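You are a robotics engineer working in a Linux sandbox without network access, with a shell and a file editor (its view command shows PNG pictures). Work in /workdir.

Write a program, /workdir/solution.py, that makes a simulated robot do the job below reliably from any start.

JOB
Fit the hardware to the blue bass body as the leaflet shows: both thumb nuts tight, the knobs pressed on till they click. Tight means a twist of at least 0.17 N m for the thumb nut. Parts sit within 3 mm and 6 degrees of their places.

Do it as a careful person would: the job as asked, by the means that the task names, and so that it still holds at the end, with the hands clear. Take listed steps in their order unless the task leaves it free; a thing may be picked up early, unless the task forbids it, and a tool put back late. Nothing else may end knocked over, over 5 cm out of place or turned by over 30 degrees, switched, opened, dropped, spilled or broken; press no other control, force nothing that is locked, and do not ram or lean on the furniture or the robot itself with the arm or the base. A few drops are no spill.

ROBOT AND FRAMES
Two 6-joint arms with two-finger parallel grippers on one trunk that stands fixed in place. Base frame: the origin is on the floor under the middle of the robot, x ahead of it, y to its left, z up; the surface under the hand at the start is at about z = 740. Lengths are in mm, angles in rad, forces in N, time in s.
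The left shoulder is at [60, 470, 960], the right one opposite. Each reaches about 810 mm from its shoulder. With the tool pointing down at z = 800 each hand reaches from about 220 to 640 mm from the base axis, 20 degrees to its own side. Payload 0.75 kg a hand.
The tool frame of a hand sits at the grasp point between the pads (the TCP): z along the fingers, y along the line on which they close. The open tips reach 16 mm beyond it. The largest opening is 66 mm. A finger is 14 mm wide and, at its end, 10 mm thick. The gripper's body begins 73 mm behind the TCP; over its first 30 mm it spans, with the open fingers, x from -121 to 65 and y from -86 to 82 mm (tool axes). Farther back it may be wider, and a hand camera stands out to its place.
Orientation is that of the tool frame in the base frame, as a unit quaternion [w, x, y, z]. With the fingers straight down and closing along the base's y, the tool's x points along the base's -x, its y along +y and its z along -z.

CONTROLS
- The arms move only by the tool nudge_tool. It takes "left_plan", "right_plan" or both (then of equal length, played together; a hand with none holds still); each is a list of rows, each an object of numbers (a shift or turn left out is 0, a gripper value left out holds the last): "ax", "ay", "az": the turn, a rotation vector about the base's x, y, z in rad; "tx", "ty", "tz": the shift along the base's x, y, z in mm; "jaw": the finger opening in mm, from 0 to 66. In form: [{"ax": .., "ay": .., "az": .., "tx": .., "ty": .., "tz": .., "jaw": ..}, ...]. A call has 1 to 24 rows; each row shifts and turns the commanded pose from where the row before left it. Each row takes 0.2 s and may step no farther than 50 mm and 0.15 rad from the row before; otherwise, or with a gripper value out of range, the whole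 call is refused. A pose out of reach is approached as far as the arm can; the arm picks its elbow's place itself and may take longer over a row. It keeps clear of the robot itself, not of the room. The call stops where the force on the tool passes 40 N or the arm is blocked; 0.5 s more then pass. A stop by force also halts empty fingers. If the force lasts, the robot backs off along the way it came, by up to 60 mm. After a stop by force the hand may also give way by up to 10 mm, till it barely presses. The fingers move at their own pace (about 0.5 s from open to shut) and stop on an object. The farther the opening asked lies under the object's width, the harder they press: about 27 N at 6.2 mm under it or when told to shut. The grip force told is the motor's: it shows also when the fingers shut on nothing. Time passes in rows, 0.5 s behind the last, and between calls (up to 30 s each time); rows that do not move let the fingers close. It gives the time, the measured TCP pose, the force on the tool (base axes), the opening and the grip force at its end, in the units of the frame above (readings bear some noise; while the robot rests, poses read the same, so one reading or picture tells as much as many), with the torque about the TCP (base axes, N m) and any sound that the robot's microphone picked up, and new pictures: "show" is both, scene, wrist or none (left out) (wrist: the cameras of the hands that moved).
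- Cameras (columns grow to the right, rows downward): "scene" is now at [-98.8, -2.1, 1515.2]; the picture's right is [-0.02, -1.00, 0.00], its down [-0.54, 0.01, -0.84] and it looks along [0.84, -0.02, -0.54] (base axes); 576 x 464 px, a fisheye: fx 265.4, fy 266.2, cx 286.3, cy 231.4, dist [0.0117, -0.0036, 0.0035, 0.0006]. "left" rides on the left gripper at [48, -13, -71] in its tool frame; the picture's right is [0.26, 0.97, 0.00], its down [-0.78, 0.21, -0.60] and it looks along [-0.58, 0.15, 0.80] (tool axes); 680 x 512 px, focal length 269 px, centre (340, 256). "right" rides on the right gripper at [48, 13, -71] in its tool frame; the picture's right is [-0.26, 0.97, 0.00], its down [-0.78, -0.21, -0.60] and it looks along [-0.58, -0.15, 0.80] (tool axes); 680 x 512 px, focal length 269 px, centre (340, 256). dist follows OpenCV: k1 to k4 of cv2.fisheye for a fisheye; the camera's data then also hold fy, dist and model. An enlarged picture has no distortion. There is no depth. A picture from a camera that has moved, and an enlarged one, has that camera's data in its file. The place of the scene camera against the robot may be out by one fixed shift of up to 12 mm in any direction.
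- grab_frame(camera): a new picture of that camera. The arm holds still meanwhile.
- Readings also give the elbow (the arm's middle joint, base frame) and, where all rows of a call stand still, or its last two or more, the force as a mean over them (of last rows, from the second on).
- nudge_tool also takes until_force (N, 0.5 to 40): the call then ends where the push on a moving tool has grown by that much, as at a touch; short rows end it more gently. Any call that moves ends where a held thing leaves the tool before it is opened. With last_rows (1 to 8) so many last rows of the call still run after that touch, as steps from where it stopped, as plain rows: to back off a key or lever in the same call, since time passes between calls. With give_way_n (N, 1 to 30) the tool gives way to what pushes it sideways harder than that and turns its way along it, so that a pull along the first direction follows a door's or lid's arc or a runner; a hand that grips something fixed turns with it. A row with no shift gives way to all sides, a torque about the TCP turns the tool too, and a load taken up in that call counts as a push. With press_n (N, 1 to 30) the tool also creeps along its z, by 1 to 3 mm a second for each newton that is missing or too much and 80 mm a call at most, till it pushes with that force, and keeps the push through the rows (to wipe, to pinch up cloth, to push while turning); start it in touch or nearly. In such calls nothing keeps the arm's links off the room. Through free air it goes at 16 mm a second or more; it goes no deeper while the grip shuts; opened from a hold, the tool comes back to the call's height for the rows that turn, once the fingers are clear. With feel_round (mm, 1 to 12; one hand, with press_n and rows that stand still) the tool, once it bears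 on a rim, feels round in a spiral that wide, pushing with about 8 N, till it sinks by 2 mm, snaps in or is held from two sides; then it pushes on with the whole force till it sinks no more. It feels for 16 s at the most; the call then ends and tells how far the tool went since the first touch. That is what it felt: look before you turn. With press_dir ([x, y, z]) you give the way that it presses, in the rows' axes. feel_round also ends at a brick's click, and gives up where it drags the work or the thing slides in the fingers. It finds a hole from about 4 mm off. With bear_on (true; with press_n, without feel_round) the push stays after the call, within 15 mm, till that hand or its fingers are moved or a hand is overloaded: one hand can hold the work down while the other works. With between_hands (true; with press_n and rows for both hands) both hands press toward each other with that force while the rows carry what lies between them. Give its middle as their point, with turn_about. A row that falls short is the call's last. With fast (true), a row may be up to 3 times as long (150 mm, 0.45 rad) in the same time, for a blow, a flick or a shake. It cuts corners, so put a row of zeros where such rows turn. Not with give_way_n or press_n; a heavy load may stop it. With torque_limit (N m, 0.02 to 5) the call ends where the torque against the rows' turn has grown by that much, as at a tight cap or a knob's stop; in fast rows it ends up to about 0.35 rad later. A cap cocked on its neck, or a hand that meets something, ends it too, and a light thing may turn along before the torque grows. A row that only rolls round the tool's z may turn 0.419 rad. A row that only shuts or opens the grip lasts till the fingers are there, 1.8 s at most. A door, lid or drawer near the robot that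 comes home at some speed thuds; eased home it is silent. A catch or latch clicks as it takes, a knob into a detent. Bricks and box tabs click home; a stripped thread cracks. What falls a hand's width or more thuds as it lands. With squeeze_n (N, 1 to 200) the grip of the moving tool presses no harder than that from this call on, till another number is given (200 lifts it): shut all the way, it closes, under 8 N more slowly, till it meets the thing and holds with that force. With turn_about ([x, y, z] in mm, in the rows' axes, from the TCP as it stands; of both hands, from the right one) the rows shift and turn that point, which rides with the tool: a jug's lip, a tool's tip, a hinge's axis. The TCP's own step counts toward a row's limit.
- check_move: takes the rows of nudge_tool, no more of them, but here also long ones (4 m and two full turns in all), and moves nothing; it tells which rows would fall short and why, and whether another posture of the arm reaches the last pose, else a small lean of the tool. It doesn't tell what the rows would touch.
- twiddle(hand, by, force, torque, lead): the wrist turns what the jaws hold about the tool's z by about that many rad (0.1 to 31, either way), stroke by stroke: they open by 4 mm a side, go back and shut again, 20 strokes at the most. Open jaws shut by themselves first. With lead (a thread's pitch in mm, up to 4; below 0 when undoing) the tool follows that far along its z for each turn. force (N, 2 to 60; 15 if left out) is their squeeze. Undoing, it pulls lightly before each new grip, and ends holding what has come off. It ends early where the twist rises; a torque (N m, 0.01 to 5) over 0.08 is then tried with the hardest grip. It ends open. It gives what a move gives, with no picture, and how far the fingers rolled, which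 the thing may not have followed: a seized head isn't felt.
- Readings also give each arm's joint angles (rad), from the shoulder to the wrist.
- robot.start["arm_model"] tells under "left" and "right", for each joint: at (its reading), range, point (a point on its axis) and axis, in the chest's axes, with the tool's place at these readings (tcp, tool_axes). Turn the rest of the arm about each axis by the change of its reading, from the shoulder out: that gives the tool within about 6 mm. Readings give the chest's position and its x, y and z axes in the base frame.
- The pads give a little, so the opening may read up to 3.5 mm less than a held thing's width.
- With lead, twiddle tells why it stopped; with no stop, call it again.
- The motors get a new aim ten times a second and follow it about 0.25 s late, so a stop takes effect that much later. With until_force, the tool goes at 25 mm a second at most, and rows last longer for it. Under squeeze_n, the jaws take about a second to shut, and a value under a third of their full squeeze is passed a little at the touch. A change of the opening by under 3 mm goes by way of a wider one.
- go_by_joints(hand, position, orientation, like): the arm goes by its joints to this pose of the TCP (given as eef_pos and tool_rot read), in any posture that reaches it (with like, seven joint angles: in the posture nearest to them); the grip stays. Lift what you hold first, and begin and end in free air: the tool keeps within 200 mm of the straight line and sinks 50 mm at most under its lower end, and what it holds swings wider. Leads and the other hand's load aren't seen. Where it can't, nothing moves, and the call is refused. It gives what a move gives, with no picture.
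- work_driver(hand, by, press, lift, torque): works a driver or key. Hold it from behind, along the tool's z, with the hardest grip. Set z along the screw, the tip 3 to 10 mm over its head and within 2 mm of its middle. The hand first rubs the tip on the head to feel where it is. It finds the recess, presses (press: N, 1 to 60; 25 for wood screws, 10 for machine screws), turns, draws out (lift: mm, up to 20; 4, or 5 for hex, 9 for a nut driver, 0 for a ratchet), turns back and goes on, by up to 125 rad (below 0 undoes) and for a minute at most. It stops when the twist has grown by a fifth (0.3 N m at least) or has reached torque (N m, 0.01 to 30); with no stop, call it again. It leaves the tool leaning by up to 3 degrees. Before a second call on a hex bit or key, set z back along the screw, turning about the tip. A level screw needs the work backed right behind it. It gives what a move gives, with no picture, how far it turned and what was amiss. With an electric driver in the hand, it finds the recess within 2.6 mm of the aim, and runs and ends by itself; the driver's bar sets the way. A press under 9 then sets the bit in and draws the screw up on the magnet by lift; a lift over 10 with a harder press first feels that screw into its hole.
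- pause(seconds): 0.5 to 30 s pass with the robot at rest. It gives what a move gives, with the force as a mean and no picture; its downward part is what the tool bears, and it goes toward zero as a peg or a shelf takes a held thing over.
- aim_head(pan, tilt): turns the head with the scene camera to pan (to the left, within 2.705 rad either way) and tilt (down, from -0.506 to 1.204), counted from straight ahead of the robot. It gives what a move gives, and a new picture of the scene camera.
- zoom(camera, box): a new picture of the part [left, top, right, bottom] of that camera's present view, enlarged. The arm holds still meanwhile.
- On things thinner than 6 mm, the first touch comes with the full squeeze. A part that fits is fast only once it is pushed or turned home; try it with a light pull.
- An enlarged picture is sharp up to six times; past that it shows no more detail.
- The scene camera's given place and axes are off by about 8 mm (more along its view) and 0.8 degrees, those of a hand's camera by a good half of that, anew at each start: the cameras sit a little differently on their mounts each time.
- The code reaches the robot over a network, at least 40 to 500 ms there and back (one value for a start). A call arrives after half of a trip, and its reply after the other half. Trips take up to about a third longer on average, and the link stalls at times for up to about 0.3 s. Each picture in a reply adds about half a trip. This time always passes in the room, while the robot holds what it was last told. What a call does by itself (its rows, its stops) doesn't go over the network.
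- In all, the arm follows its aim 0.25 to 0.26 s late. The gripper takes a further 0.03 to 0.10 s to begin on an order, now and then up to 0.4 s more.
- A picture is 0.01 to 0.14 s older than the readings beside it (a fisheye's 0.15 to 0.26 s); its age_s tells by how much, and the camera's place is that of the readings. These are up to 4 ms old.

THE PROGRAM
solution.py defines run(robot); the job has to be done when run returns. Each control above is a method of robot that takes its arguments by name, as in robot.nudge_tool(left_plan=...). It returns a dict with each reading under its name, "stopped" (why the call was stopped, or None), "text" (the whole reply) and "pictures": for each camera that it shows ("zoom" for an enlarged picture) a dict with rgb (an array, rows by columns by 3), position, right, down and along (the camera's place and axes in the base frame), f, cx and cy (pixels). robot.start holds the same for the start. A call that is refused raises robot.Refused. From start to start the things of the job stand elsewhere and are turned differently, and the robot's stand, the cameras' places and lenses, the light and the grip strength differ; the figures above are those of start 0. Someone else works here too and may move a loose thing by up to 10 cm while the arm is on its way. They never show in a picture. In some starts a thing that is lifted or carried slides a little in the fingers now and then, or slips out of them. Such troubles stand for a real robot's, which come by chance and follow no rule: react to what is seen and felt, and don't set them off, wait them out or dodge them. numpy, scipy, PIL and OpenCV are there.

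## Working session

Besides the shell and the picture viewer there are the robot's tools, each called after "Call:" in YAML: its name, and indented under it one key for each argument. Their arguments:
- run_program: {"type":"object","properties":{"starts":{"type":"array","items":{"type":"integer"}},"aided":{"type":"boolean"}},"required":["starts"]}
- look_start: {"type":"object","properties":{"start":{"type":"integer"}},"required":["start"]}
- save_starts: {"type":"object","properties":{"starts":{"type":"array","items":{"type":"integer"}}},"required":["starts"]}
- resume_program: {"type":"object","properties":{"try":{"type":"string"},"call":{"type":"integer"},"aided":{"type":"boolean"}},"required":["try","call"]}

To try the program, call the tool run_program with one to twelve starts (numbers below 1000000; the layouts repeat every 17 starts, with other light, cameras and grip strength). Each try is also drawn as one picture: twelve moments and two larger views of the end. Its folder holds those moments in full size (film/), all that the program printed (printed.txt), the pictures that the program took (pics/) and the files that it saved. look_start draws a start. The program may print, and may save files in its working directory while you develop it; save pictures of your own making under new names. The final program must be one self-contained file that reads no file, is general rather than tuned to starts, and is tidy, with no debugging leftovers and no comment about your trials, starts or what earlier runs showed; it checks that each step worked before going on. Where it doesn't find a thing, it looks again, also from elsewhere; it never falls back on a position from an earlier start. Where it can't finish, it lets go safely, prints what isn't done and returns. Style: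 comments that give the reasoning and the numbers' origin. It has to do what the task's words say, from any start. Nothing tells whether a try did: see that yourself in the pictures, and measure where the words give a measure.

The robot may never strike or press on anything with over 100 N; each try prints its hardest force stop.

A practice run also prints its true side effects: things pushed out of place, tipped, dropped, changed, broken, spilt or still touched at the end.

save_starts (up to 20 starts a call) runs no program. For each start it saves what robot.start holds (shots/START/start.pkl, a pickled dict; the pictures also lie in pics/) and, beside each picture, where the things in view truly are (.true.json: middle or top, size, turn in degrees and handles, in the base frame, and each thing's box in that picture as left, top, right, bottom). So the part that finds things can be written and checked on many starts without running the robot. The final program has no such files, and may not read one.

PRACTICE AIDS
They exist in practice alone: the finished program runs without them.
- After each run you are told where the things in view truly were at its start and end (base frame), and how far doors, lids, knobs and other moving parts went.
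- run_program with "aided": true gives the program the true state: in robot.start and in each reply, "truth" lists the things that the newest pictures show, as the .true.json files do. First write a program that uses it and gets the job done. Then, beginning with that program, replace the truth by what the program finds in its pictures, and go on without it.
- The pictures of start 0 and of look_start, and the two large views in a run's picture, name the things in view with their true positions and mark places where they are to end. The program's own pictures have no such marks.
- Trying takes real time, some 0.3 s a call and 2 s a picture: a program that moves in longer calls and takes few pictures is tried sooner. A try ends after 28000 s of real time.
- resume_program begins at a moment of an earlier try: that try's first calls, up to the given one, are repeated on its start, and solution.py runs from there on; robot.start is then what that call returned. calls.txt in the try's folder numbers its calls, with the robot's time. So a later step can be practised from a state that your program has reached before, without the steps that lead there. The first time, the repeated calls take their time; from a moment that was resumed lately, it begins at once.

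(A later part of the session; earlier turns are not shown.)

View /workdir/pics/m.png

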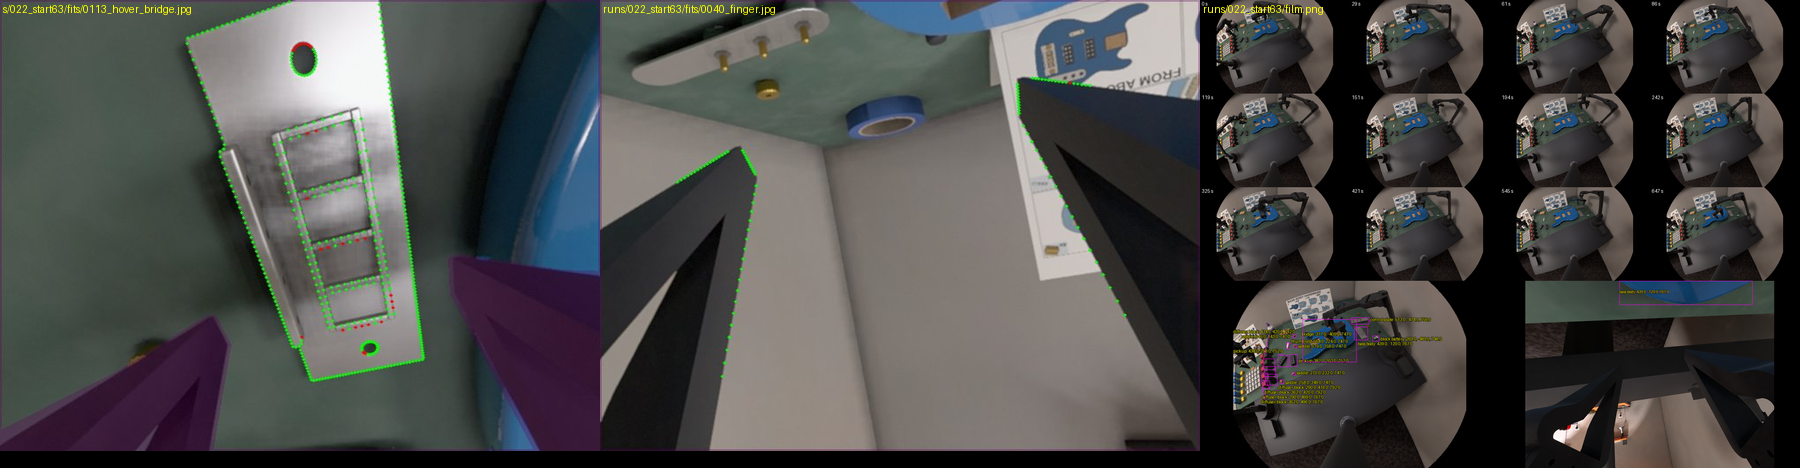

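```bash
cd /workdir; grep -a -h "twiddle" runs/0*/notes.txt | cut -c1-420 | head -14; awk -F'[][]' '$2>=243 && $2<=335' runs/022_start61/notes.txt | grep -a "fwd\|shut\|snug\|full\|!" | sed 's/  */ /g' | cut -c1-150
```

```text
[116]    ! twiddle the jaws are shut, and hold nothing ['stops so far: 14, the hardest at 73 N', 'fingers rolled: 0.0', 'strokes: 0', 'stopped: the jaws are shut, and hold nothing']
[116] twiddled [ 281.56 -197.26  312.32   27.97    6.36    0.88] 0.0
[218]    ! twiddle the jaws are shut, and hold nothing ['stops so far: 14, the hardest at 73 N', 'fingers rolled: 0.0', 'strokes: 0', 'stopped: the jaws are shut, and hold nothing']
[218] twiddled [-284.43 -136.24  689.08 -105.56   96.91   12.5 ] 0.0
[95]    ! twiddle the jaws are shut, and hold nothing ['stops so far: 6, the hardest at 50 N', 'fingers rolled: 0.0', 'strokes: 0', 'stopped: the jaws are shut, and hold nothing']
[95] twiddled [ -7.23 -11.67   5.94  -1.8    0.07   1.12] 0.0
[138]    ! twiddle None ['stops so far: 6, the hardest at 50 N', 'fingers rolled: 10.559', 'strokes: 7']
[138] twiddled [  -2.53   -0.86   -4.      0.34    3.62 -126.25] 57.1
[139]    ! twiddle None ['stops so far: 6, the hardest at 50 N', 'fingers rolled: 7.505', 'strokes: 6']
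[139] twiddled [  -3.19    1.09   -6.41    0.34    4.09 -133.59] 65.9
[140]    ! twiddle None ['stops so far: 6, the hardest at 50 N', 'fingers rolled: 4.189', 'strokes: 4']
[140] twiddled [  -3.13   -4.06   -5.36    0.27    4.31 -101.12] 65.9
[84]    ! twiddle the grip shut on nothing ['fingers rolled: 2.269', 'strokes: 2']
[84] twiddled [  1.77  -2.31  -7.43  -0.98   2.84 -47.13] 5.4 [0.49 0.37 2.03 0.04 0.73 1.25] [-2.6, -0.4, 4.0] [0.07, -0.21, 0.09]
[249] shut [-0.32 -0.58 -0.88] tilt [ 0.27 -0.37] q6 -2.588 lead [-1. -0. -1. 5. -1. -3.] tq 0.01 F [1.6, 0.5, 0.7] 23.7 8.9
[250] fwd [ 0.82 -0.53 -0.73] tilt [-0.38 -0.35] q6 0.002 lead [ 1. 5. 8. 5. -10. 1.] tq -0.01 F [-1.9, -1.4, 0.2] 23.2 8.6
[251] fwd [ 0.37 -0.74 -1.35] tilt [-0.73 -0.07] q6 2.590 lead [ 5. 3. 12. -8. -14. 12.] tq -0.02 F [4.6, 1.9, 3.3] 23.2 7.6
[256] shut [-0.75 -0.57 -1.31] tilt [-0.26 -0.14] q6 -2.606 lead [-0. 10. 3. -0. -1. 2.] tq 0.02 F [3.9, 2.7, 6.2] 23.1 8.9
[257] fwd [ 0.55 -0.23 -1.25] tilt [-0.24 -0.26] q6 -0.003 lead [-0. 5. 5. 5. -4. 6.] tq 0.04 F [-1.5, -1.7, -3.9] 23.0 8.8
[258] fwd [-0.46 -1.3 -1.9 ] tilt [-0.56 0.01] q6 2.584 lead [ 5. 6. 4. -8. -6. 18.] tq 0.04 F [3.2, 2.5, 3.8] 23.0 8.1
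[263] shut [ 0.42 -0.39 0.37] tilt [0.2 0.12] q6 -2.606 lead [ 3. 12. -6. 1. 3. -3.] tq 0.02 F [0.4, -0.5, 3.8] 23.6 9.2
[264] fwd [-0.34 -0.96 -0.09] tilt [-0.46 -0.43] q6 0.003 lead [ -0. 8. 6. 6. -13. -0.] tq 0.08 F [0.0, 0.0, 0.1] 23.6 8.6
[265] fwd [ 0.15 -0.34 -0.59] tilt [-0.42 -0.07] q6 2.587 lead [ 2. 7. 8. -5. -9. 15.] tq 0.08 F [2.5, 1.3, 6.0] 23.5 8.9
[274] shut [ 0.33 -0.45 -0.24] tilt [ 0.14 -0.03] q6 -2.606 lead [-2. 1. -0. 4. 0. -7.] tq -0.06 F [0.0, -0.5, 0.1] 23.4 8.5
[275] fwd [-0.46 -0.76 -0.44] tilt [-0.56 -0.42] q6 0.003 lead [ -0. 6. 7. 4. -14. -1.] tq -0.03 F [-3.6, -1.2, 0.1] 23.4 9.0
[276] fwd [ 0.21 -0.27 -0.82] tilt [-0.49 -0.17] q6 2.595 lead [ 2. 5. 10. -3. -12. 8.] tq 0.05 F [1.7, 1.4, 1.0] 23.4 7.9
[282] shut [ 0.02 -0.45 0.48] tilt [ 0.05 -0.16] q6 -2.595 lead [-0. 0. -1. 5. 6. -2.] tq 0.03 F [1.4, -0.1, 0.1] 23.5 8.8
[283] fwd [-0.06 -0.53 0.04] tilt [-0.12 -0.2 ] q6 -0.010 lead [-0. 11. 1. 5. -4. 12.] tq 0.11 F [-4.3, -1.5, 1.6] 23.5 8.6
[284] fwd [-0.11 -0.31 -0.45] tilt [-0.37 0.06] q6 2.587 lead [ 3. 9. 5. -7. -7. 15.] tq -0.05 F [1.2, -0.9, 1.9] 23.5 8.8
[289] shut [-1.02 -0.79 -0.92] tilt [-0.06 -0.2 ] q6 -2.604 lead [-3. 9. 5. 1. -0. -1.] tq -0.07 F [0.4, 1.1, 1.9] 23.7 8.8
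[290] fwd [ 0.47 -0.54 -0.94] tilt [-0.21 -0.3 ] q6 -0.009 lead [-0. 7. 4. 6. -5. 12.] tq 0.13 F [-1.0, -1.0, 0.8] 23.9 7.3
[291] fwd [ 0.14 -0.02 -1.73] tilt [-0.45 -0.01] q6 2.580 lead [ 2. 4. 7. -6. -6. 22.] tq 0.16 F [1.2, 1.5, 1.1] 24.0 7.7
[297] shut [-0.06 -0.58 0.96] tilt [0.15 0.37] q6 -2.599 lead [ 3. -11. -1. -2. -3. 7.] tq 0.09 F [3.8, 1.5, -0.9] 23.9 8.9
[298] fwd [-0.42 -0.97 -1.54] tilt [-0.64 -0.49] q6 -0.007 lead [ 0. 3. 7. 5. -13. 10.] tq 0.02 F [-2.9, -1.3, 1.5] 24.0 7.5
[299] fwd [-0.2 -0.36 -2.66] tilt [-0.6 -0.17] q6 2.578 lead [ 2. 1. 8. -5. -8. 25.] tq 0.04 F [-1.1, -1.2, 1.0] 23.9 7.0
[305] shut [-0.24 -0.63 -0.54] tilt [-0.3 -0.26] q6 -2.590 lead [-0. 2. 5. 2. 4. 1.] tq -0.07 F [0.7, 0.4, 0.0] 24.0 9.1
[306] fwd [ 0.24 -0.43 -0.65] tilt [-0.23 -0.33] q6 -0.016 lead [-1. 7. 4. 7. -6. 19.] tq 0.18 F [-4.8, -3.0, 1.2] 23.8 7.4
[307] fwd [ 0.74 1.08 -1.41] tilt [-0.11 0.09] q6 2.581 lead [-0. 6. 6. -5. -1. 22.] tq 0.12 F [2.4, 0.6, 1.5] 23.8 7.7
[313] shut [-1.83 -0.62 -0.87] tilt [-0.57 -0.16] q6 -2.606 lead [-0. 10. 0. 4. -4. -4.] tq 0.0 F [-2.9, -1.9, 4.0] 23.9 9.4
[314] fwd [-1.89 -1.6 -1.05] tilt [-0.77 -0.6 ] q6 -0.017 lead [ -1. 6. 4. 6. -15. 19.] tq 0.17 F [-3.2, -2.2, 2.4] 24.1 9.1
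[315] fwd [-0.42 -0.29 -1.64] tilt [-0.58 -0.31] q6 2.578 lead [ 0. 3. 9. -2. -12. 25.] tq 0.17 F [-0.6, 0.9, 1.5] 24.3 7.3
[319] full [ 1.54 -0.73 0.75] tilt [ 0.19 -0.07] q6 -2.597 lead [ 1. -1. 4. 5. -3. -5.] tq -0.07 F [4.4, 2.2, 1.0] 23.3 32.7
[320] snug [ 1.61 -0.77 0.72] tilt [ 0.28 -0.09] q6 -2.597 lead [ 1. -0. 3. 6. -1. 15.] tq 0.1 F [4.2, 2.2, 2.7] 23.3 32.9
[321] snug [ 1.51 -0.77 0.71] tilt [ 0.27 -0.1 ] q6 -2.580 lead [ 1. -0. 2. 7. -2. 18.] tq 0.12 F [2.0, 0.4, 0.6] 23.3 32.7
[322] snug [ 1.48 -0.76 0.7 ] tilt [ 0.31 -0.17] q6 -2.562 lead [-0. -0. 2. 9. -2. 20.] tq 0.18 F [1.7, 0.9, -0.3] 23.3 32.6
[323] snug [ 1.5 -0.8 0.72] tilt [ 0.24 -0.03] q6 -2.552 lead [ 1. -0. 2. 5. -2. 29.] tq 0.32 F [-1.3, -0.9, 0.0] 23.3 32.4
[324] snug [ 1.82 -0.8 0.73] tilt [0.3 0. ] q6 -2.524 lead [ 2. -0. 3. 5. -1. 21.] tq 0.15 F [3.8, 0.5, 0.4] 23.0 33.3
[325] snug [ 1.61 -0.85 0.71] tilt [0.21 0.08] q6 -2.508 lead [ 3. -0. 2. 3. -1. 25.] tq 0.24 F [2.4, 1.5, -0.5] 23.0 33.1
[326] snug [ 1.65 -0.99 0.69] tilt [ 0.33 -0.14] q6 -2.447 lead [ 0. -0. 2. 10. -2. 14.] tq 0.1 F [1.8, 0.4, -0.5] 22.9 32.7
[327] snug [ 1.62 -0.99 0.7 ] tilt [0.23 0.03] q6 -2.402 lead [ 2. -1. 3. 5. -2. 17.] tq 0.2 F [1.1, 0.1, 0.1] 22.8 33.4
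[328] snug [ 1.8 -1.19 0.79] tilt [ 0.29 -0. ] q6 -2.354 lead [ 2. -0. 3. 7. -2. 20.] tq 0.18 F [2.3, 0.6, 1.9] 22.7 33.2
[329] snug [ 1.93 -1.39 0.85] tilt [0.37 0.05] q6 -2.309 lead [ 3. 1. 2. 7. -0. 24.] tq 0.18 F [6.1, 1.9, 0.2] 22.7 33.3
[330] snug [ 1.95 -1.63 0.75] tilt [0.35 0.04] q6 -2.222 lead [ 3. 0. 2. 8. -1. 36.] tq 0.21 F [4.8, 1.8, 0.0] 22.7 33.1
[331] snug [ 2.01 -1.94 0.7 ] tilt [ 0.41 -0. ] q6 -2.131 lead [ 3. 0. 1. 10. -1. 45.] tq 0.31 F [5.4, 1.6, -0.2] 22.7 33.1
[332] snug [ 2.09 -2.19 0.62] tilt [ 0.47 -0.05] q6 -2.025 lead [ 2. 0. 1. 12. -1. 38.] tq 0.32 F [4.4, 0.8, 0.1] 22.8 33.1
[333] snug [ 2.18 -2.61 0.6 ] tilt [ 0.5 -0.13] q6 -1.915 lead [ 3. -0. 2. 15. -2. 28.] tq 0.26 F [1.5, -0.1, -0.2] 22.9 32.8
```

```bash
cd /workdir && wc -l src/* dev/*.py && cat src/40_arm.py src/60_rig.py
```

```text
    98 src/10_geometry.py
   290 src/20_edges.py
   174 src/30_things.py
   190 src/40_arm.py
    65 src/50_calibration.py
   210 src/55_bench.py
   131 src/60_rig.py
   207 src/70_plan.py
   241 src/80_job.py
   103 src/82_search.py
   118 src/85_fetch.py
   130 src/87_fit.py
    25 src/88_tighten.py
   110 src/90_run.py
    84 dev/ba_body.py
   100 dev/ba_finger.py
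    18 dev/collect.py
    82 dev/devwrap.py
    40 dev/errfit.py
    52 dev/explore.py
    33 dev/kin0.py
   104 dev/lib.py
    48 dev/pfit.py
    33 dev/smoke.py
  2055 dev/sol.py
     5 dev/t0.py
    11 dev/t1.py
    11 dev/t10.py
    16 dev/t11.py
     9 dev/t12.py
     6 dev/t13.py
    10 dev/t14.py
    23 dev/t15.py
    21 dev/t16.py
    10 dev/t17.py
    25 dev/t18.py
     6 dev/t2.py
     9 dev/t20.py
    22 dev/t21.py
    12 dev/t22.py
    31 dev/t23.py
    47 dev/t24.py
    11 dev/t25.py
    10 dev/t26.py
    34 dev/t27.py
    13 dev/t28.py
    14 dev/t29.py
    15 dev/t3.py
    22 dev/t30.py
    29 dev/t31.py
    11 dev/t32.py
    13 dev/t33.py
    15 dev/t34.py
    10 dev/t35.py
    18 dev/t36.py
     6 dev/t37.py
    17 dev/t38.py
    11 dev/t39.py
    26 dev/t4.py
    10 dev/t40.py
     7 dev/t41.py
     9 dev/t42.py
     6 dev/t43.py
    27 dev/t44.py
     8 dev/t45.py
    22 dev/t46.py
    13 dev/t47.py
    16 dev/t48.py
    20 dev/t49.py
    16 dev/t5.py
    34 dev/t50.py
    30 dev/t51.py
    10 dev/t52.py
    26 dev/t53.py
    44 dev/t54.py
    29 dev/t6.py
    22 dev/t7.py
    14 dev/t8.py
     9 dev/t9.py
    32 dev/t_cal.py
    27 dev/util.py
    45 dev/x1.py
    30 dev/x10.py
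    13 dev/x11.py
    24 dev/x12.py
    26 dev/x13.py
    15 dev/x2.py
    32 dev/x3.py
    46 dev/x4.py
    17 dev/x5.py
    29 dev/x6.py
    22 dev/x7.py
    18 dev/x8.py
     3 dev/x9.py
    71 dev/xlib.py
  6112 total

# ---------------------------------------------------------------------------
# One arm: kinematics, calibration and motion
# ---------------------------------------------------------------------------

JOINTS = [0, 1, 3, 4, 5, 6]  # the readings list seven joints, of which the third is fixed
TCP = np.zeros(3)


class Arm:
    """Joint angles are always those of the readings. The arm truly stands at these plus
    `offsets`, and its camera sits at `mount` in the tool's frame; both are calibrated."""

    SCATTER = np.array([0.6, 2.0, 1.2, 0.6, 0.6, 0.6]) / 1000

    def __init__(self, side, start):
        self.side = side
        model = start["arm_model"][side]
        chest = np.array(start["chest position"], float)
        self.rest = np.array(model["at"])[JOINTS]
        self.limits = np.array(model["range"])[JOINTS]
        self.pivots = np.array(model["point"])[JOINTS] + chest
        self.axes = unit(np.array(model["axis"])[JOINTS])
        u, _, vt = np.linalg.svd(np.array(model["tool_axes"]).T)
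        self.rest_tool = pose(np.array(model["tcp"]) + chest, u @ vt)
        self.shoulder = self.pivots[1]
        self.length = np.linalg.norm(self.pivots[[2, 4]] - self.pivots[[1, 2]], axis=1).sum()
        self.wrist_in_tool = apply(inverse(self.rest_tool), self.pivots[4])
        self.offsets = np.zeros(6)
        self.read(start)
        self.given_mount = inverse(self.chain(self.q)[0]) @ picture_pose(start["pictures"][side])
        self.mount = self.given_mount
        self.rebase()

    def chain(self, q):
        """The tool's pose by the model, and each joint's axis and a point on it."""
        R, t = np.eye(3), np.zeros(3)
        axes, pivots = np.empty((6, 3)), np.empty((6, 3))
        for j in range(6):
            axes[j], pivots[j] = R @ self.axes[j], R @ self.pivots[j] + t
            R = R @ rotation(self.axes[j] * (q[j] - self.rest[j]))
            t = pivots[j] - R @ self.pivots[j]
        return pose(t, R) @ self.rest_tool, axes, pivots

    def jacobian(self, q):
        T, axes, pivots = self.chain(q)
        return T, np.vstack([np.cross(axes, T[:3, 3] - pivots).T, axes.T])

    def tool(self, q=None):
        """Where the tool truly is."""
        return self.chain((self.q if q is None else q) + self.offsets)[0]

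    def converge(self, T, q):
        """Joint angles of the plain model for the pose T, or None (Newton's method)."""
        for _ in range(40):
            now, J = self.jacobian(q)
            error = np.r_[T[:3, 3] - now[:3, 3], rotation_vector(T[:3, :3] @ now[:3, :3].T)]
            if abs(error[:3]).max() < 0.005 and abs(error[3:]).max() < 3e-5:
                return q
            step = np.linalg.lstsq(J, error, rcond=None)[0]
            q = q + step * min(1, 0.5 / abs(step).max())
            q[2] = max(q[2], 0.3)  # the elbow stays up
        return None

    def wrist(self, T):
        """From the shoulder to the wrist, with the tool at T."""
        return apply(T, self.wrist_in_tool) - self.shoulder

    def may_reach(self, T):
        return np.linalg.norm(self.wrist(T)) < 0.99 * self.length

    def joints_for(self, T, near=None, easy=True):
        """Joint angles that truly bring the tool to T, or None if it is out of (easy) reach."""
        wrist = self.wrist(T)
        if np.linalg.norm(wrist) > (0.985 if easy else 0.997) * self.length:
            return None
        if near is None:
            rest = self.pivots[4] - self.shoulder
            swing = wrap(np.arctan2(wrist[1], wrist[0]) - np.arctan2(rest[1], rest[0]))
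            near = np.array([self.rest[0] + swing * self.axes[0, 2], 0.4, 1.4, 0, 1.2, self.rest[5]])
            now, axes, _ = self.chain(near)
            across = T[:3, 1] - axes[5] * (T[:3, 1] @ axes[5])
            near[5] += np.arctan2(np.cross(now[:3, 1], across) @ axes[5], now[:3, 1] @ across)
        q = self.converge(T, near + self.offsets)
        if q is None:
            return None
        q = wrap(q - self.offsets)
        # Clear of the joints' ends, and of the straight wrist, where two joints line up. The
        # shoulder's end is what limits the reach at the bench, so less is given away there.
        margin = np.array([0.25, 0.06, 0.25, 0.25, 0.17, 0.25]) * (1 if easy else 0.25)
        inside = (q > self.limits[:, 0] + margin).all() and (q < self.limits[:, 1] - margin).all()
        return q if inside and q[4] > 0.15 + margin[4] and abs(q[3]) < 1.6 - margin[3] else None

    def read(self, reply):
        """Takes in a reply. The joint readings are rounded to 0.001 rad (0.5 mm at the
        tool), so they are sharpened with the tool's position, which comes to 0.1 mm."""
        q = np.array(reply[self.side + "_joint angles"])[JOINTS]
        T, J = self.jacobian(q)
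        axes = quaternion_axes(reply[self.side + "_tool_rot"])
        error = np.r_[reply[self.side + "_eef_pos"] - T[:3, 3], rotation_vector(axes @ T[:3, :3].T)]
        weight = np.repeat([1 / 0.05, 1 / 0.0007], 3)
        rows = np.vstack([J * weight[:, None], np.eye(6) / 0.0004])
        self.q = q + np.linalg.lstsq(rows, np.r_[error * weight, np.zeros(6)], rcond=None)[0]
        self.width = reply[self.side + "_gripper_width"]
        self.grip = reply[self.side + "_grasp_force"]

    def joints_at(self, picture):
        """The joint angles at which a picture was taken, from its camera's stated pose."""
        q = self.converge(picture_pose(picture) @ inverse(self.given_mount), self.q)
        return self.q if q is None else q

    def friction(self, q):
        """How far each joint trails its command (rad); measured in free air. The shoulder's
        share grows with the load on it, so with the tool's distance."""
        reach = np.linalg.norm(self.chain(q)[2][4, :2] - self.shoulder[:2])
        return np.array([2.5, 3 + 0.0245 * reach, 5.5, 2.8, 2.5, 2.5]) / 1000

    def sag(self, q):
        """The twist by which the command must lead the tool to make up for the weight of the
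        arm and the hand; fitted to moves in free air."""
        T, _, pivots = self.chain(q)
        reach, height = (pivots[4] - self.shoulder) * (1, 1, 0), pivots[4, 2] - self.shoulder[2]
        shift = (0.0096 - 5e-5 * height) * reach + (0, 0, 0.046 * np.linalg.norm(reach))
        lever = T[:3, :3] @ (0.0084, 0, 0.009) + 5.3e-5 * reach
        return np.r_[shift, np.cross(lever, (0, 0, 1))]

    def rebase(self):
        """At the start and after a stop, the robot's command is the one that holds the arm still."""
        self.bias = np.zeros(6)
        self.command = self.chain(self.q + self.lag(self.q))[0]

    def lag(self, q):
        """How far the command must lie ahead of each joint for it to feel no pull."""
        return np.linalg.solve(self.jacobian(q)[1], self.sag(q) + self.bias)

    def learn_lag(self, before):
        """Updates `bias`, the part of the lag that the sag leaves unexplained. A joint that
        has just moved rests at the rim of its friction; one that hasn't, anywhere within."""
        lag = self.lag(self.q)
        commanded = self.converge(self.command, self.q + lag)
        if commanded is not None:
            lead, friction, moved = commanded - self.q, self.friction(self.q), self.q - before
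            inside = np.clip(lag, lead - friction, lead + friction)
            lag = np.where(abs(moved) > 0.002, lead - np.sign(moved) * friction, inside)
            self.bias = self.jacobian(self.q)[1] @ lag - self.sag(self.q)

    def command_for(self, q, before, heavy):
        """The commanded pose that makes the joints go from `before` to q. A heavy hand has its
        shoulder on the point of giving way, so it follows whatever sinks under it."""
        way = np.clip((q - before) / 0.001, -1, 1)
        way[1] = 1 if heavy else way[1]
        return self.chain(q + self.lag(q) + way * self.friction(q))[0]

    def leverage(self, point):
        """How a point of the tool shifts, and the tool turns, with each joint."""
        now, axes, pivots = self.chain(self.q + self.offsets)
        return np.vstack([np.cross(axes, apply(now, point) - pivots).T, axes.T])

    def swung(self, rise, point=TCP):
        """Joint angles at which the shoulder alone has raised a point of the tool by so much."""
        return self.q + np.eye(6)[1] * rise / self.leverage(point)[2, 1]

    def correction(self, T, point, scale):
        """Joint angles that bring a point of the tool nearer to where it is at T. A joint
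        that is set going stops a little at random, so only those are used that gain more
        than they scatter: for the last fraction of a millimetre, those of the wrist."""
        J, error = scale @ self.leverage(point), scale @ self.error(T, point)
        best = (np.inf, None)
        for choice in range(64):
            used = choice >> np.arange(6) & 1
            step = np.linalg.solve((J * used).T @ (J * used) + 0.01 * np.eye(6), (J * used).T @ error)
            cost = np.sum((error - J @ step) ** 2) + np.sum((J * used * self.SCATTER) ** 2)
            best = min(best, (cost, choice, step))
        return self.q + best[2]

    def error(self, T, point):
        """What a point of the tool, and its turn, still lack of the pose T (base axes)."""
        now = self.tool()
        return np.r_[apply(T, point) - apply(now, point), rotation_vector(T[:3, :3] @ now[:3, :3].T)]

    def rows_to(self, commands, stretch=1):
        """The rows of nudge_tool that lead through these commanded poses."""
        rows = []
        for T in commands:
            change = np.r_[T[:3, 3] - self.command[:3, 3], rotation_vector(T[:3, :3] @ self.command[:3, :3].T)]
            count = int(max(np.linalg.norm(change[:3]) / 48, np.linalg.norm(change[3:]) / 0.145) / stretch) + 1
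            rows += [dict(zip(("tx", "ty", "tz", "ax", "ay", "az"), map(float, change / count))) for _ in range(count)]
            self.command = T
        return rows



# ---------------------------------------------------------------------------
# The robot: moving, gripping and looking
# ---------------------------------------------------------------------------

OPEN = 66.0
FULL = 200  # the value of squeeze_n that lifts the limit


def tolerance(across, upright, tilt, turn):
    """The matrix that scales a pose's error to 1 at these limits (mm and degrees)."""
    return np.diag(1 / np.r_[across, across, upright, np.radians([tilt, tilt, turn])])


class Trouble(Exception):
    """A step went wrong in a way that a new attempt may mend."""


class Rig:
    def __init__(self, robot):
        self.robot = robot
        self.lenses = robot.start["pictures"]
        self.left, self.right = self.arms = [Arm(side, robot.start) for side in ("left", "right")]
        self.clicks = 0

    def call(self, control, **arguments):
        try:
            reply = getattr(self.robot, control)(**arguments)
        except self.robot.Refused as refusal:
            raise Trouble(f"a call was refused: {refusal}") from refusal
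        if "left_eef_pos" in reply:
            for arm in self.arms:
                arm.read(reply)
        self.clicks += "click" in reply["text"]
        return reply

    def play(self, arm, rows, **options):
        """Runs rows, 24 at a time. A stop makes the measured pose the commanded one; it means
        a collision or a lost part."""
        for k in range(0, len(rows), 24):
            reply = self.call("nudge_tool", **{arm.side + "_plan": rows[k:k + 24]}, **options)
            if reply["stopped"] or "out of reach" in reply["text"]:
                arm.rebase()
                raise Trouble(reply["stopped"] or "a pose is out of reach")
        return reply

    def follow(self, arm, path, jaw=None, free=True, pace=0.11, heavy=False, **options):
        """Moves through a list of joint angles, `pace` rad a row. Only a move in free air
        tells the arm's lag."""
        commands, before = [], arm.q
        for q in path:
            count = int(abs(q - before).max() / pace) + 1
            commands += [arm.command_for(before + (q - before) * (k + 1) / count, before, heavy) for k in range(count)]
            last, before = before, q
        rows = arm.rows_to(commands, 3 if options.get("fast") else 1)
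        if jaw is not None:
            rows[0]["jaw"] = float(jaw)
        reply = self.play(arm, rows, **options)
        if free:
            arm.learn_lag(last)
        return reply

    def line(self, arm, T, step=8.0, **options):
        """Moves the tool straight to T, `step` mm a row."""
        start, path = arm.tool(), [arm.q]
        change = to_twist(inverse(start) @ T)
        count = int(np.linalg.norm(change[:3]) / step) + 1
        for k in range(count):
            path.append(arm.joints_for(start @ from_twist(change * (k + 1) / count), path[-1], easy=False))
            if path[-1] is None:
                raise Trouble("a straight move is out of reach")
        return self.follow(arm, path[1:], **options)

    def approach(self, arm, T, scale, point=TCP, **options):
        """Moves straight to T, and corrects until a point of the tool, and its turn, lie within
        the tolerance. A lag that grows past what friction explains means something in the way."""
        bias = arm.bias
        self.line(arm, T, **options)
        for _ in range(10):
            if np.linalg.norm((arm.bias - bias)[:3]) > 9:
                arm.bias = bias
                self.relax(arm)
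                break
            if abs(scale @ arm.error(T, point)).max() < 1:
                break
            self.follow(arm, [arm.correction(T, point, scale)])
        if abs(scale @ arm.error(T, point)).max() > 2.5:
            raise Trouble("something is in the hand's way")

    def relax(self, arm):
        """Takes the push out of the arm, so that it doesn't spring when the fingers open."""
        self.follow(arm, [arm.q], free=False)

    def lift(self, arm, height):
        """Raises the hand, by the shoulder alone if it can't go straight up."""
        top = raised(arm.tool(), height)
        try:
            self.line(arm, top, 6)
        except Trouble:
            self.follow(arm, [arm.swung(top[2, 3] - arm.tool()[2, 3])], pace=0.02)

    def set_jaw(self, arm, width, **options):
        return self.play(arm, [{"jaw": float(width)}, {}], **options)

    def look(self, arm, points=None, margin=8, mask=True):
        """A view from the hand's camera, enlarged round the points if there are any."""
        if points is None:
            picture = self.call("grab_frame", camera=arm.side)["pictures"][arm.side]
        else:
            whole = View(self.lenses[arm.side], arm.tool() @ arm.mount)
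            pixels, depth = whole.project(points)
            full = np.array(whole.open.shape[::-1], float)
            low, high = np.clip(pixels.min(0), 0, full), np.clip(pixels.max(0), 0, full)
            # At over 5 pixels a mm, knurls and chamfers would spoil the match with the plain shapes.
            scale = whole.f / depth.mean()
            size = full * np.clip(((high - low + 2 * margin * scale) / full).max(), np.clip(scale / 5.2, 1 / 6, 0.95), 0.95)
            corner = np.clip((low + high - size) / 2, 0, full - size)
            box = [int(v) for v in np.r_[corner, corner + size]]
            picture = self.call("zoom", camera=arm.side, box=box)["pictures"]["zoom"]
        q = arm.joints_at(picture)
        view = View(picture, arm.tool(q) @ arm.mount)
        view.arm, view.q = arm, q
        if mask:
            self.hide_fingers(arm, view)
        return view

    @staticmethod
    def hide_fingers(arm, view):
        for piece in finger_pieces(arm.width):
            view.hide(apply(view.camera @ inverse(arm.mount), piece), 2 + 0.003 * view.f)
```

```bash
cd /workdir && cat src/30_things.py src/10_geometry.py
```

```text
# ---------------------------------------------------------------------------
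# What the hand, the body and the parts look like (mm, measured in enlarged pictures)
# ---------------------------------------------------------------------------

TIP = 16.0  # the fingertips reach this far beyond the TCP


def finger_edges(width):
    """The three straight edges that outline each fingertip in the hand's own camera."""
    lines = [((-0.6, 0.0, TIP), (7.4, 0.04, TIP), (0, 1, -1)),
             ((8.34, 2.7, TIP - 1), (11.44, 9.16, TIP - 16), (0, -1, 0)),
             ((-1.98, 0.08, TIP - 1), (-17.78, 4.53, TIP - 45), (0, 1, 0))]
    rows = np.vstack([segment(a, b, inward, DARKER, step) for (a, b, inward), step in zip(lines, (0.7, 1.0, 2.5))])
    rows[:, 1] += width / 2
    return Shape(marks=[rows, rows * np.r_[np.tile((1, -1, 1), 3), 1, 1, 1]])


def finger_pieces(width):
    """Convex pieces that cover the fingers as the hand's camera sees them."""
    tip = [(-1.6, -0.2, TIP), (8.4, -0.2, TIP), (8.2, 2, TIP), (-1.6, 2, TIP)]
    blade = tip + [(13.5, 2.4, -10), (13.5, 13, -10), (-11, 13, -10), (-29, 7.4, -60), (-29, 34, -60), (13, 7.4, -60)]
    knuckle = [(13, 3, -10), (13.5, 13, -10), (23, 6, -45), (23, 31, -44), (23, 8, -58), (22, 40, -53),
               (-29, 8, -58), (-29, 34, -58)]
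    return [(np.array(piece, float) + (0, width / 2, 0)) * (1, side, 1) for piece in (blade, knuckle) for side in (1, -1)]


def lattice(xs, ys, zs, step=11.0):
    """Points that cover the faces of a box."""
    points = corners(*[np.linspace(a, b, int(np.ceil((b - a) / step)) + 1) for a, b in (xs, ys, zs)])
    return points[((points == points.min(0)) | (points == points.max(0))).any(1)]


# The hand in the tool's frame: the fingers' rail, the two cameras, the arm of the big one, the wrist.
HAND = np.vstack([lattice((-33, 33), (-86, 86), (-102, -73)), lattice((38, 66), (-27, 27), (-92, -62)),
                  lattice((-121, -58), (-28, 28), (-145, -90)), lattice((-70, -20), (-14, 14), (-130, -98)),
                  lattice((-32, 28), (-30, 30), (-200, -98), 20)])
PAD = np.array([3.5, 0, TIP])  # the middle of the fingertips, which are 10 mm wide there


def finger_points(width):
    """Points over both fingers, which widen from the tip to the knuckle."""
    tip, knuckle = corners((-1.5, 3.5, 8.5), (0, 5, 10), [TIP]), corners((-29, -4, 22), (7, 20, 34), [-60])
    finger = np.vstack([tip + (knuckle - tip) * share for share in (0, 0.07, 0.15, 0.25, 0.4, 0.6, 0.8, 1)])
    return np.vstack([(finger + (0, width / 2, 0)) * (1, side, 1) for side in (1, -1)])


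# The body's frame: the origin is on its face, amid the pocket of the rear pickup; x points
# across the strings to the controls, y toward the neck. The pockets are those of the two
# pickups, the controls and the battery: x, y, size in x, size in y, depth.
POCKETS = [(0, 0, 90.5, 39.6, 12.3), (0, 90, 90.5, 39.6, 12.3),
           (100, 8, 25.55, 95.4, 19.2), (100, -69.6, 27.85, 50.85, 19.2)]
NECK_POCKET = (0, 192, 64, 80, 16)
BODY_HEIGHT = 42.0
BODY_OUTLINE = np.array([
    (0, -140), (50, -140), (100, -131), (135, -105), (155, -70), (162, -30), (158, 5), (140, 50), (118, 92),
    (111, 122), (118, 165), (127, 208), (122, 240), (108, 252), (94, 240), (82, 206), (65, 194), (48, 202),
    (36, 214), (30, 230), (-32, 237), (-55, 234), (-73, 244), (-83, 268), (-86, 305), (-94, 327), (-106, 332),
    (-120, 320), (-131, 280), (-131, 222), (-114, 165), (-107, 130), (-114, 92), (-140, 42), (-156, 5),
    (-160, -25), (-152, -65), (-128, -103), (-90, -127), (-50, -137)]) @ np.eye(2, 3)
PEGS = [(-55, -76), (55, -76), (-82, 27), (-82, 63)]  # studs and pins, up to 12.4 high


def pocket_edges(pocket):
    x, y, a, b, _ = pocket
    return rectangle(x, y, 0, a, b, WARMER, 2.5)


def pocket_corners(pocket, margin=0.0):
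    x, y, a, b, _ = pocket
    return (x, y, 0) + np.array([(-1, -1, 0), (1, -1, 0), (1, 1, 0), (-1, 1, 0)]) * (a / 2 + margin, b / 2 + margin, 0)


# The ways a part can lie: upright, on either side, on either end, on its top.
LIES = [pose(axes=rotation(np.radians(turn)))
        for turn in ((0, 0, 0), (90, 0, 0), (-90, 0, 0), (0, 90, 0), (0, -90, 0), (180, 0, 0))]


def lie_of(T):
    return int(np.argmax([(T @ inverse(lie))[2, 2] for lie in LIES]))


class Kind:
    """A sort of part. Its frame has the origin in its underside and x along its length.

    box: from x, to x, from y, to y, height. turns: how many turns about z leave it as it
    looks (0 for a round part). colour: brass, dark or light. The fingers close along the
    axis `across` round the point `hold`, whose z is the height of their tips. It meets
    the rim or the pins of its seat `entry` above it, and the hand takes it `depth` further."""

    def __init__(self, name, shape, box, turns, colour, across, hold, entry, depth):
        self.name, self.shape, self.turns, self.colour = name, shape, turns, colour
        self.low, self.high = np.array([box[0], box[2], 0.0]), np.array([box[1], box[3], box[4]], float)
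        self.middle, self.size = (self.low + self.high) / 2, self.high - self.low
        self.points = lattice(*zip(self.low, self.high))
        self.across, self.hold, self.width = across, np.array(hold, float), self.size[across]
        self.entry, self.depth = entry, depth

    def resting(self, turn):
        """The part turned so, with its middle over the origin and its lowest point at z = 0."""
        x, y, _ = apply(turn, self.middle)
        return flat_pose(-x, -y, -apply(turn, self.points)[:, 2].min()) @ turn

    def doubt(self, T, across, upright, tilt, turn):
        """Covariance of a part's pose T, from its standard deviations in the level and the vertical."""
        up = T[2, :3] ** 2
        return spread(across + (upright - across) * up, (tilt + (turn - tilt) * up) * (1, 1, 1 if self.turns else 0.01))


BRIDGE = Kind("bridge", Shape(  # its marks are the two holes and the ribs round the saddles' wells
    [block((-68.25, 68.25), (-32.1, 23.9), (0, 4.5), 0.5), block((-39.4, 39.4), (-32.1, -28.3), (3, 14.6), 0.7)],
    [circle(x, 0, 4.5, 3.75, count=28) for x in (-55, 55)]
    + [segment((-38, y, 8.7), (38, y, 8.7), (0, 1, 0), step=3) for y in (-15.15, -12.85, 11.15, 13.45)]
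    + [segment((x + s, -11, 8.7), (x + s, 9, 8.7), (1, 0, 0), step=3) for x in range(-38, 39, 19) for s in (-1.25, 1.25)]),
    (-68.25, 68.25, -32.1, 23.9, 14.6), 1, "light", 1, (0, -4.1, 1.4), 10.7, 10.7)
NUT = Kind("thumb nut", Shape([turned([(11.8, 4.4), (11.8, 14), (11.05, 15)])],
                              [circle(0, 0, 15, 3.3, DARKER, 20), circle(0, 0, 15, 11.05, count=48)], 2.5),
           (-12, 12, -12, 12, 15), 0, "brass", 1, (0, 0, 7.0), 6.2, 1.5)
SADDLE = Kind("saddle", Shape([block((-11, 11), (-7.5, 7.5), (0, 15), 1)],
                              [segment((-9, y, 15), (9, y, 15), (0, -y, 0), DARKER, 1) for y in (-1, 1)], 1.0),
              (-11, 11, -7.5, 7.5, 15), 2, "brass", 0, (0, 0, 7.5), 4.5, 4.5)
PICKUP = Kind("pickup", Shape([block((-44.5, 44.5), (-19, 19), (0, 25), 3)],
                              [circle(x, y, 25, 3.67, LIGHTER, 12) for x in (-28.5, -9.5, 9.5, 28.5) for y in (-8, 8)], 2.0),
              (-44.5, 44.5, -19, 19, 25), 2, "dark", 1, (0, 0, 14.0), 12.3, 12.3)
REST = Kind("thumb rest", Shape([block((-30, 30), (-8, 8), (0, 15), 0.4)], [circle(x, 0, 15, 3, DARKER) for x in (-18, 18)]),
            (-30, 30, -8, 8, 15), 2, "light", 1, (0, 0, 4.0), 12.4, 12.4)
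BATTERY = Kind("battery", Shape(  # its marks are the white end and the strokes of the lettering "9V"
    [block((-24, 21), (-13, 13), (0, 17), 1.2)],
    [segment((a, -y, 17), (b, y, 17), (inward, 0, 0), LIGHTER, 1)
     for a, b, y, inward in ((7.45, 7.45, 11, 1), (-3.95, -6.0, 7, 1), (0, 1.85, 7, -1), (-10.3, -10.3, 4, -1))]),
    (-24, 24, -13, 13, 17), 1, "light", 1, (-1.5, 0, 10.0), 19.2, 7.5)
PLATE = Kind("control plate", Shape(
    [np.vstack([turned([(19.8, 13.5), (19.8, 16)], x) for x in (-35, 95)])]
    + [turned([(3, 18.5), (3, 30.2), (2.2, 31)], x, count=16) for x in (-35, 0, 35)]),
    (-55, 115, -19.8, 19.8, 31), 1, "light", 1, (17, 0, 9.5), 13.5, 7.5)
KNOB = Kind("knob", Shape([turned([(9.85, 0), (9.85, 15), (8.45, 17.3), (5.5, 18.5), (0, 19)])], step=0.8),
            (-9.85, 9.85, -9.85, 9.85, 19), 0, "dark", 1, (0, 0, 4.5), 12.0, 12.0)


class Seat:
    """Where a part belongs, in the frame of the part it sits on (`base`) or of the body.
    `part` is the pose, in the body's frame, at which the part was found once it was fitted;
    `filled` tells that a part was let go there, `fast` that it was tightened or clicked on."""

    def __init__(self, kind, x, y, z, degrees=0.0, base=None):
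        self.kind, self.base, self.part = kind, base, None
        self.filled = self.fast = False
        self.place, self.turn = flat_pose(x, y, z, np.radians(degrees)), np.eye(4)

    def pose(self):
        return (np.eye(4) if self.base is None else self.base.part) @ self.place @ self.turn

    def release(self):
        """Where the hand lets go of the part."""
        return raised(self.pose(), self.kind.entry - self.kind.depth)

    def holds(self, T):
        """Whether a part at T is on the seat: within the task's 3 mm and 6 degrees, less what
        the pictures may err by. A nut that isn't tight yet may stand higher on its stud."""
        error = inverse(self.pose()) @ T
        shift = apply(error, self.kind.middle) - self.kind.middle
        if self.kind is NUT and not self.fast:
            shift[2] -= np.clip(shift[2], 0, NUT.entry)
        turn = np.degrees(wrap(yaw_of(error), 2 * np.pi / self.kind.turns)) if self.kind.turns else 0
        return np.linalg.norm(shift) < 2.3 and np.hypot(tilt_of(error), turn) < 5


def leaflet():
    """The seats in the order of the leaflet's steps 2 to 9."""
    bridge, plate = Seat(BRIDGE, 0, -76, 0), Seat(PLATE, 100, 8, -13.5, -90)
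    return [bridge, Seat(NUT, -55, -76, 4.5), Seat(NUT, 55, -76, 4.5),
            *[Seat(SADDLE, x, -0.85, 4.5, 90, bridge) for x in (-28.5, -9.5, 9.5, 28.5)],
            Seat(PICKUP, 0, 0, -12.3), Seat(PICKUP, 0, 90, -12.3), Seat(REST, -82, 45, 0, 90),
            Seat(BATTERY, 100, -69.6, -19.2, -90), plate, *[Seat(KNOB, x, 0, 19, 0, plate) for x in (-35, 0, 35)]]
import contextlib
import functools
import itertools

import cv2
import numpy as np
from scipy import ndimage


# ---------------------------------------------------------------------------
# Rigid motions. A pose is a 4x4 matrix, a twist is (shift, rotation vector).
# ---------------------------------------------------------------------------

def rotation(vector):
    return cv2.Rodrigues(np.asarray(vector, float))[0]


def rotation_vector(matrix):
    return cv2.Rodrigues(np.ascontiguousarray(matrix, float))[0].ravel()


def pose(position=(0, 0, 0), axes=np.eye(3)):
    T = np.eye(4)
    T[:3, :3] = axes
    T[:3, 3] = position
    return T


def flat_pose(x=0.0, y=0.0, z=0.0, yaw=0.0):
    return pose((x, y, z), rotation((0, 0, yaw)))


def from_twist(twist):
    return pose(twist[:3], rotation(twist[3:]))


def to_twist(T):
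    return np.r_[T[:3, 3], rotation_vector(T[:3, :3])]


def inverse(T):
    return pose(-T[:3, :3].T @ T[:3, 3], T[:3, :3].T)


def apply(T, points):
    return np.asarray(points, float) @ T[:3, :3].T + T[:3, 3]


def raised(T, height):
    return flat_pose(z=height) @ T


def adjoint(T):
    """Takes a small twist from the frame of T to the frame that T is given in."""
    R = T[:3, :3]
    return np.block([[R, np.cross(T[:3, 3], R.T).T], [np.zeros((3, 3)), R]])


def yaw_of(T):
    return np.arctan2(T[1, 0], T[0, 0])


def turn_about(point, vector):
    return pose(point, rotation(vector)) @ pose(-np.asarray(point))


def tilt_of(T):
    """Angle in degrees between the z axis of T and the vertical."""
    return np.degrees(np.arccos(np.clip(T[2, 2], -1, 1)))


def wrap(angle, period=2 * np.pi):
    return (angle + period / 2) % period - period / 2


def unit(v):
    return v / (np.linalg.norm(v, axis=-1, keepdims=True) + 1e-12)


def spread(mm, degrees):
    """Covariance of a twist from standard deviations of its shift and its turn."""
    return np.diag(np.r_[np.broadcast_to(mm, 3), np.radians(np.broadcast_to(degrees, 3))] ** 2.0)


def quaternion_axes(quaternion):
    w, *v = unit(np.asarray(quaternion, float))
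    return rotation(unit(np.array(v)) * 2 * np.arctan2(np.linalg.norm(v), w))


def tool_axes(yaw, tilt=0.0):
    """Fingers down, the hand's camera behind them as seen along `yaw`; a positive tilt
    swings the fingertips ahead about the closing line, which stays level."""
    return rotation((0, 0, yaw)) @ rotation((0, -tilt, 0)) @ np.diag([-1.0, 1, -1])


def corners(xs, ys, zs):
    return np.array([(x, y, z) for x in xs for y in ys for z in zs], float)
```

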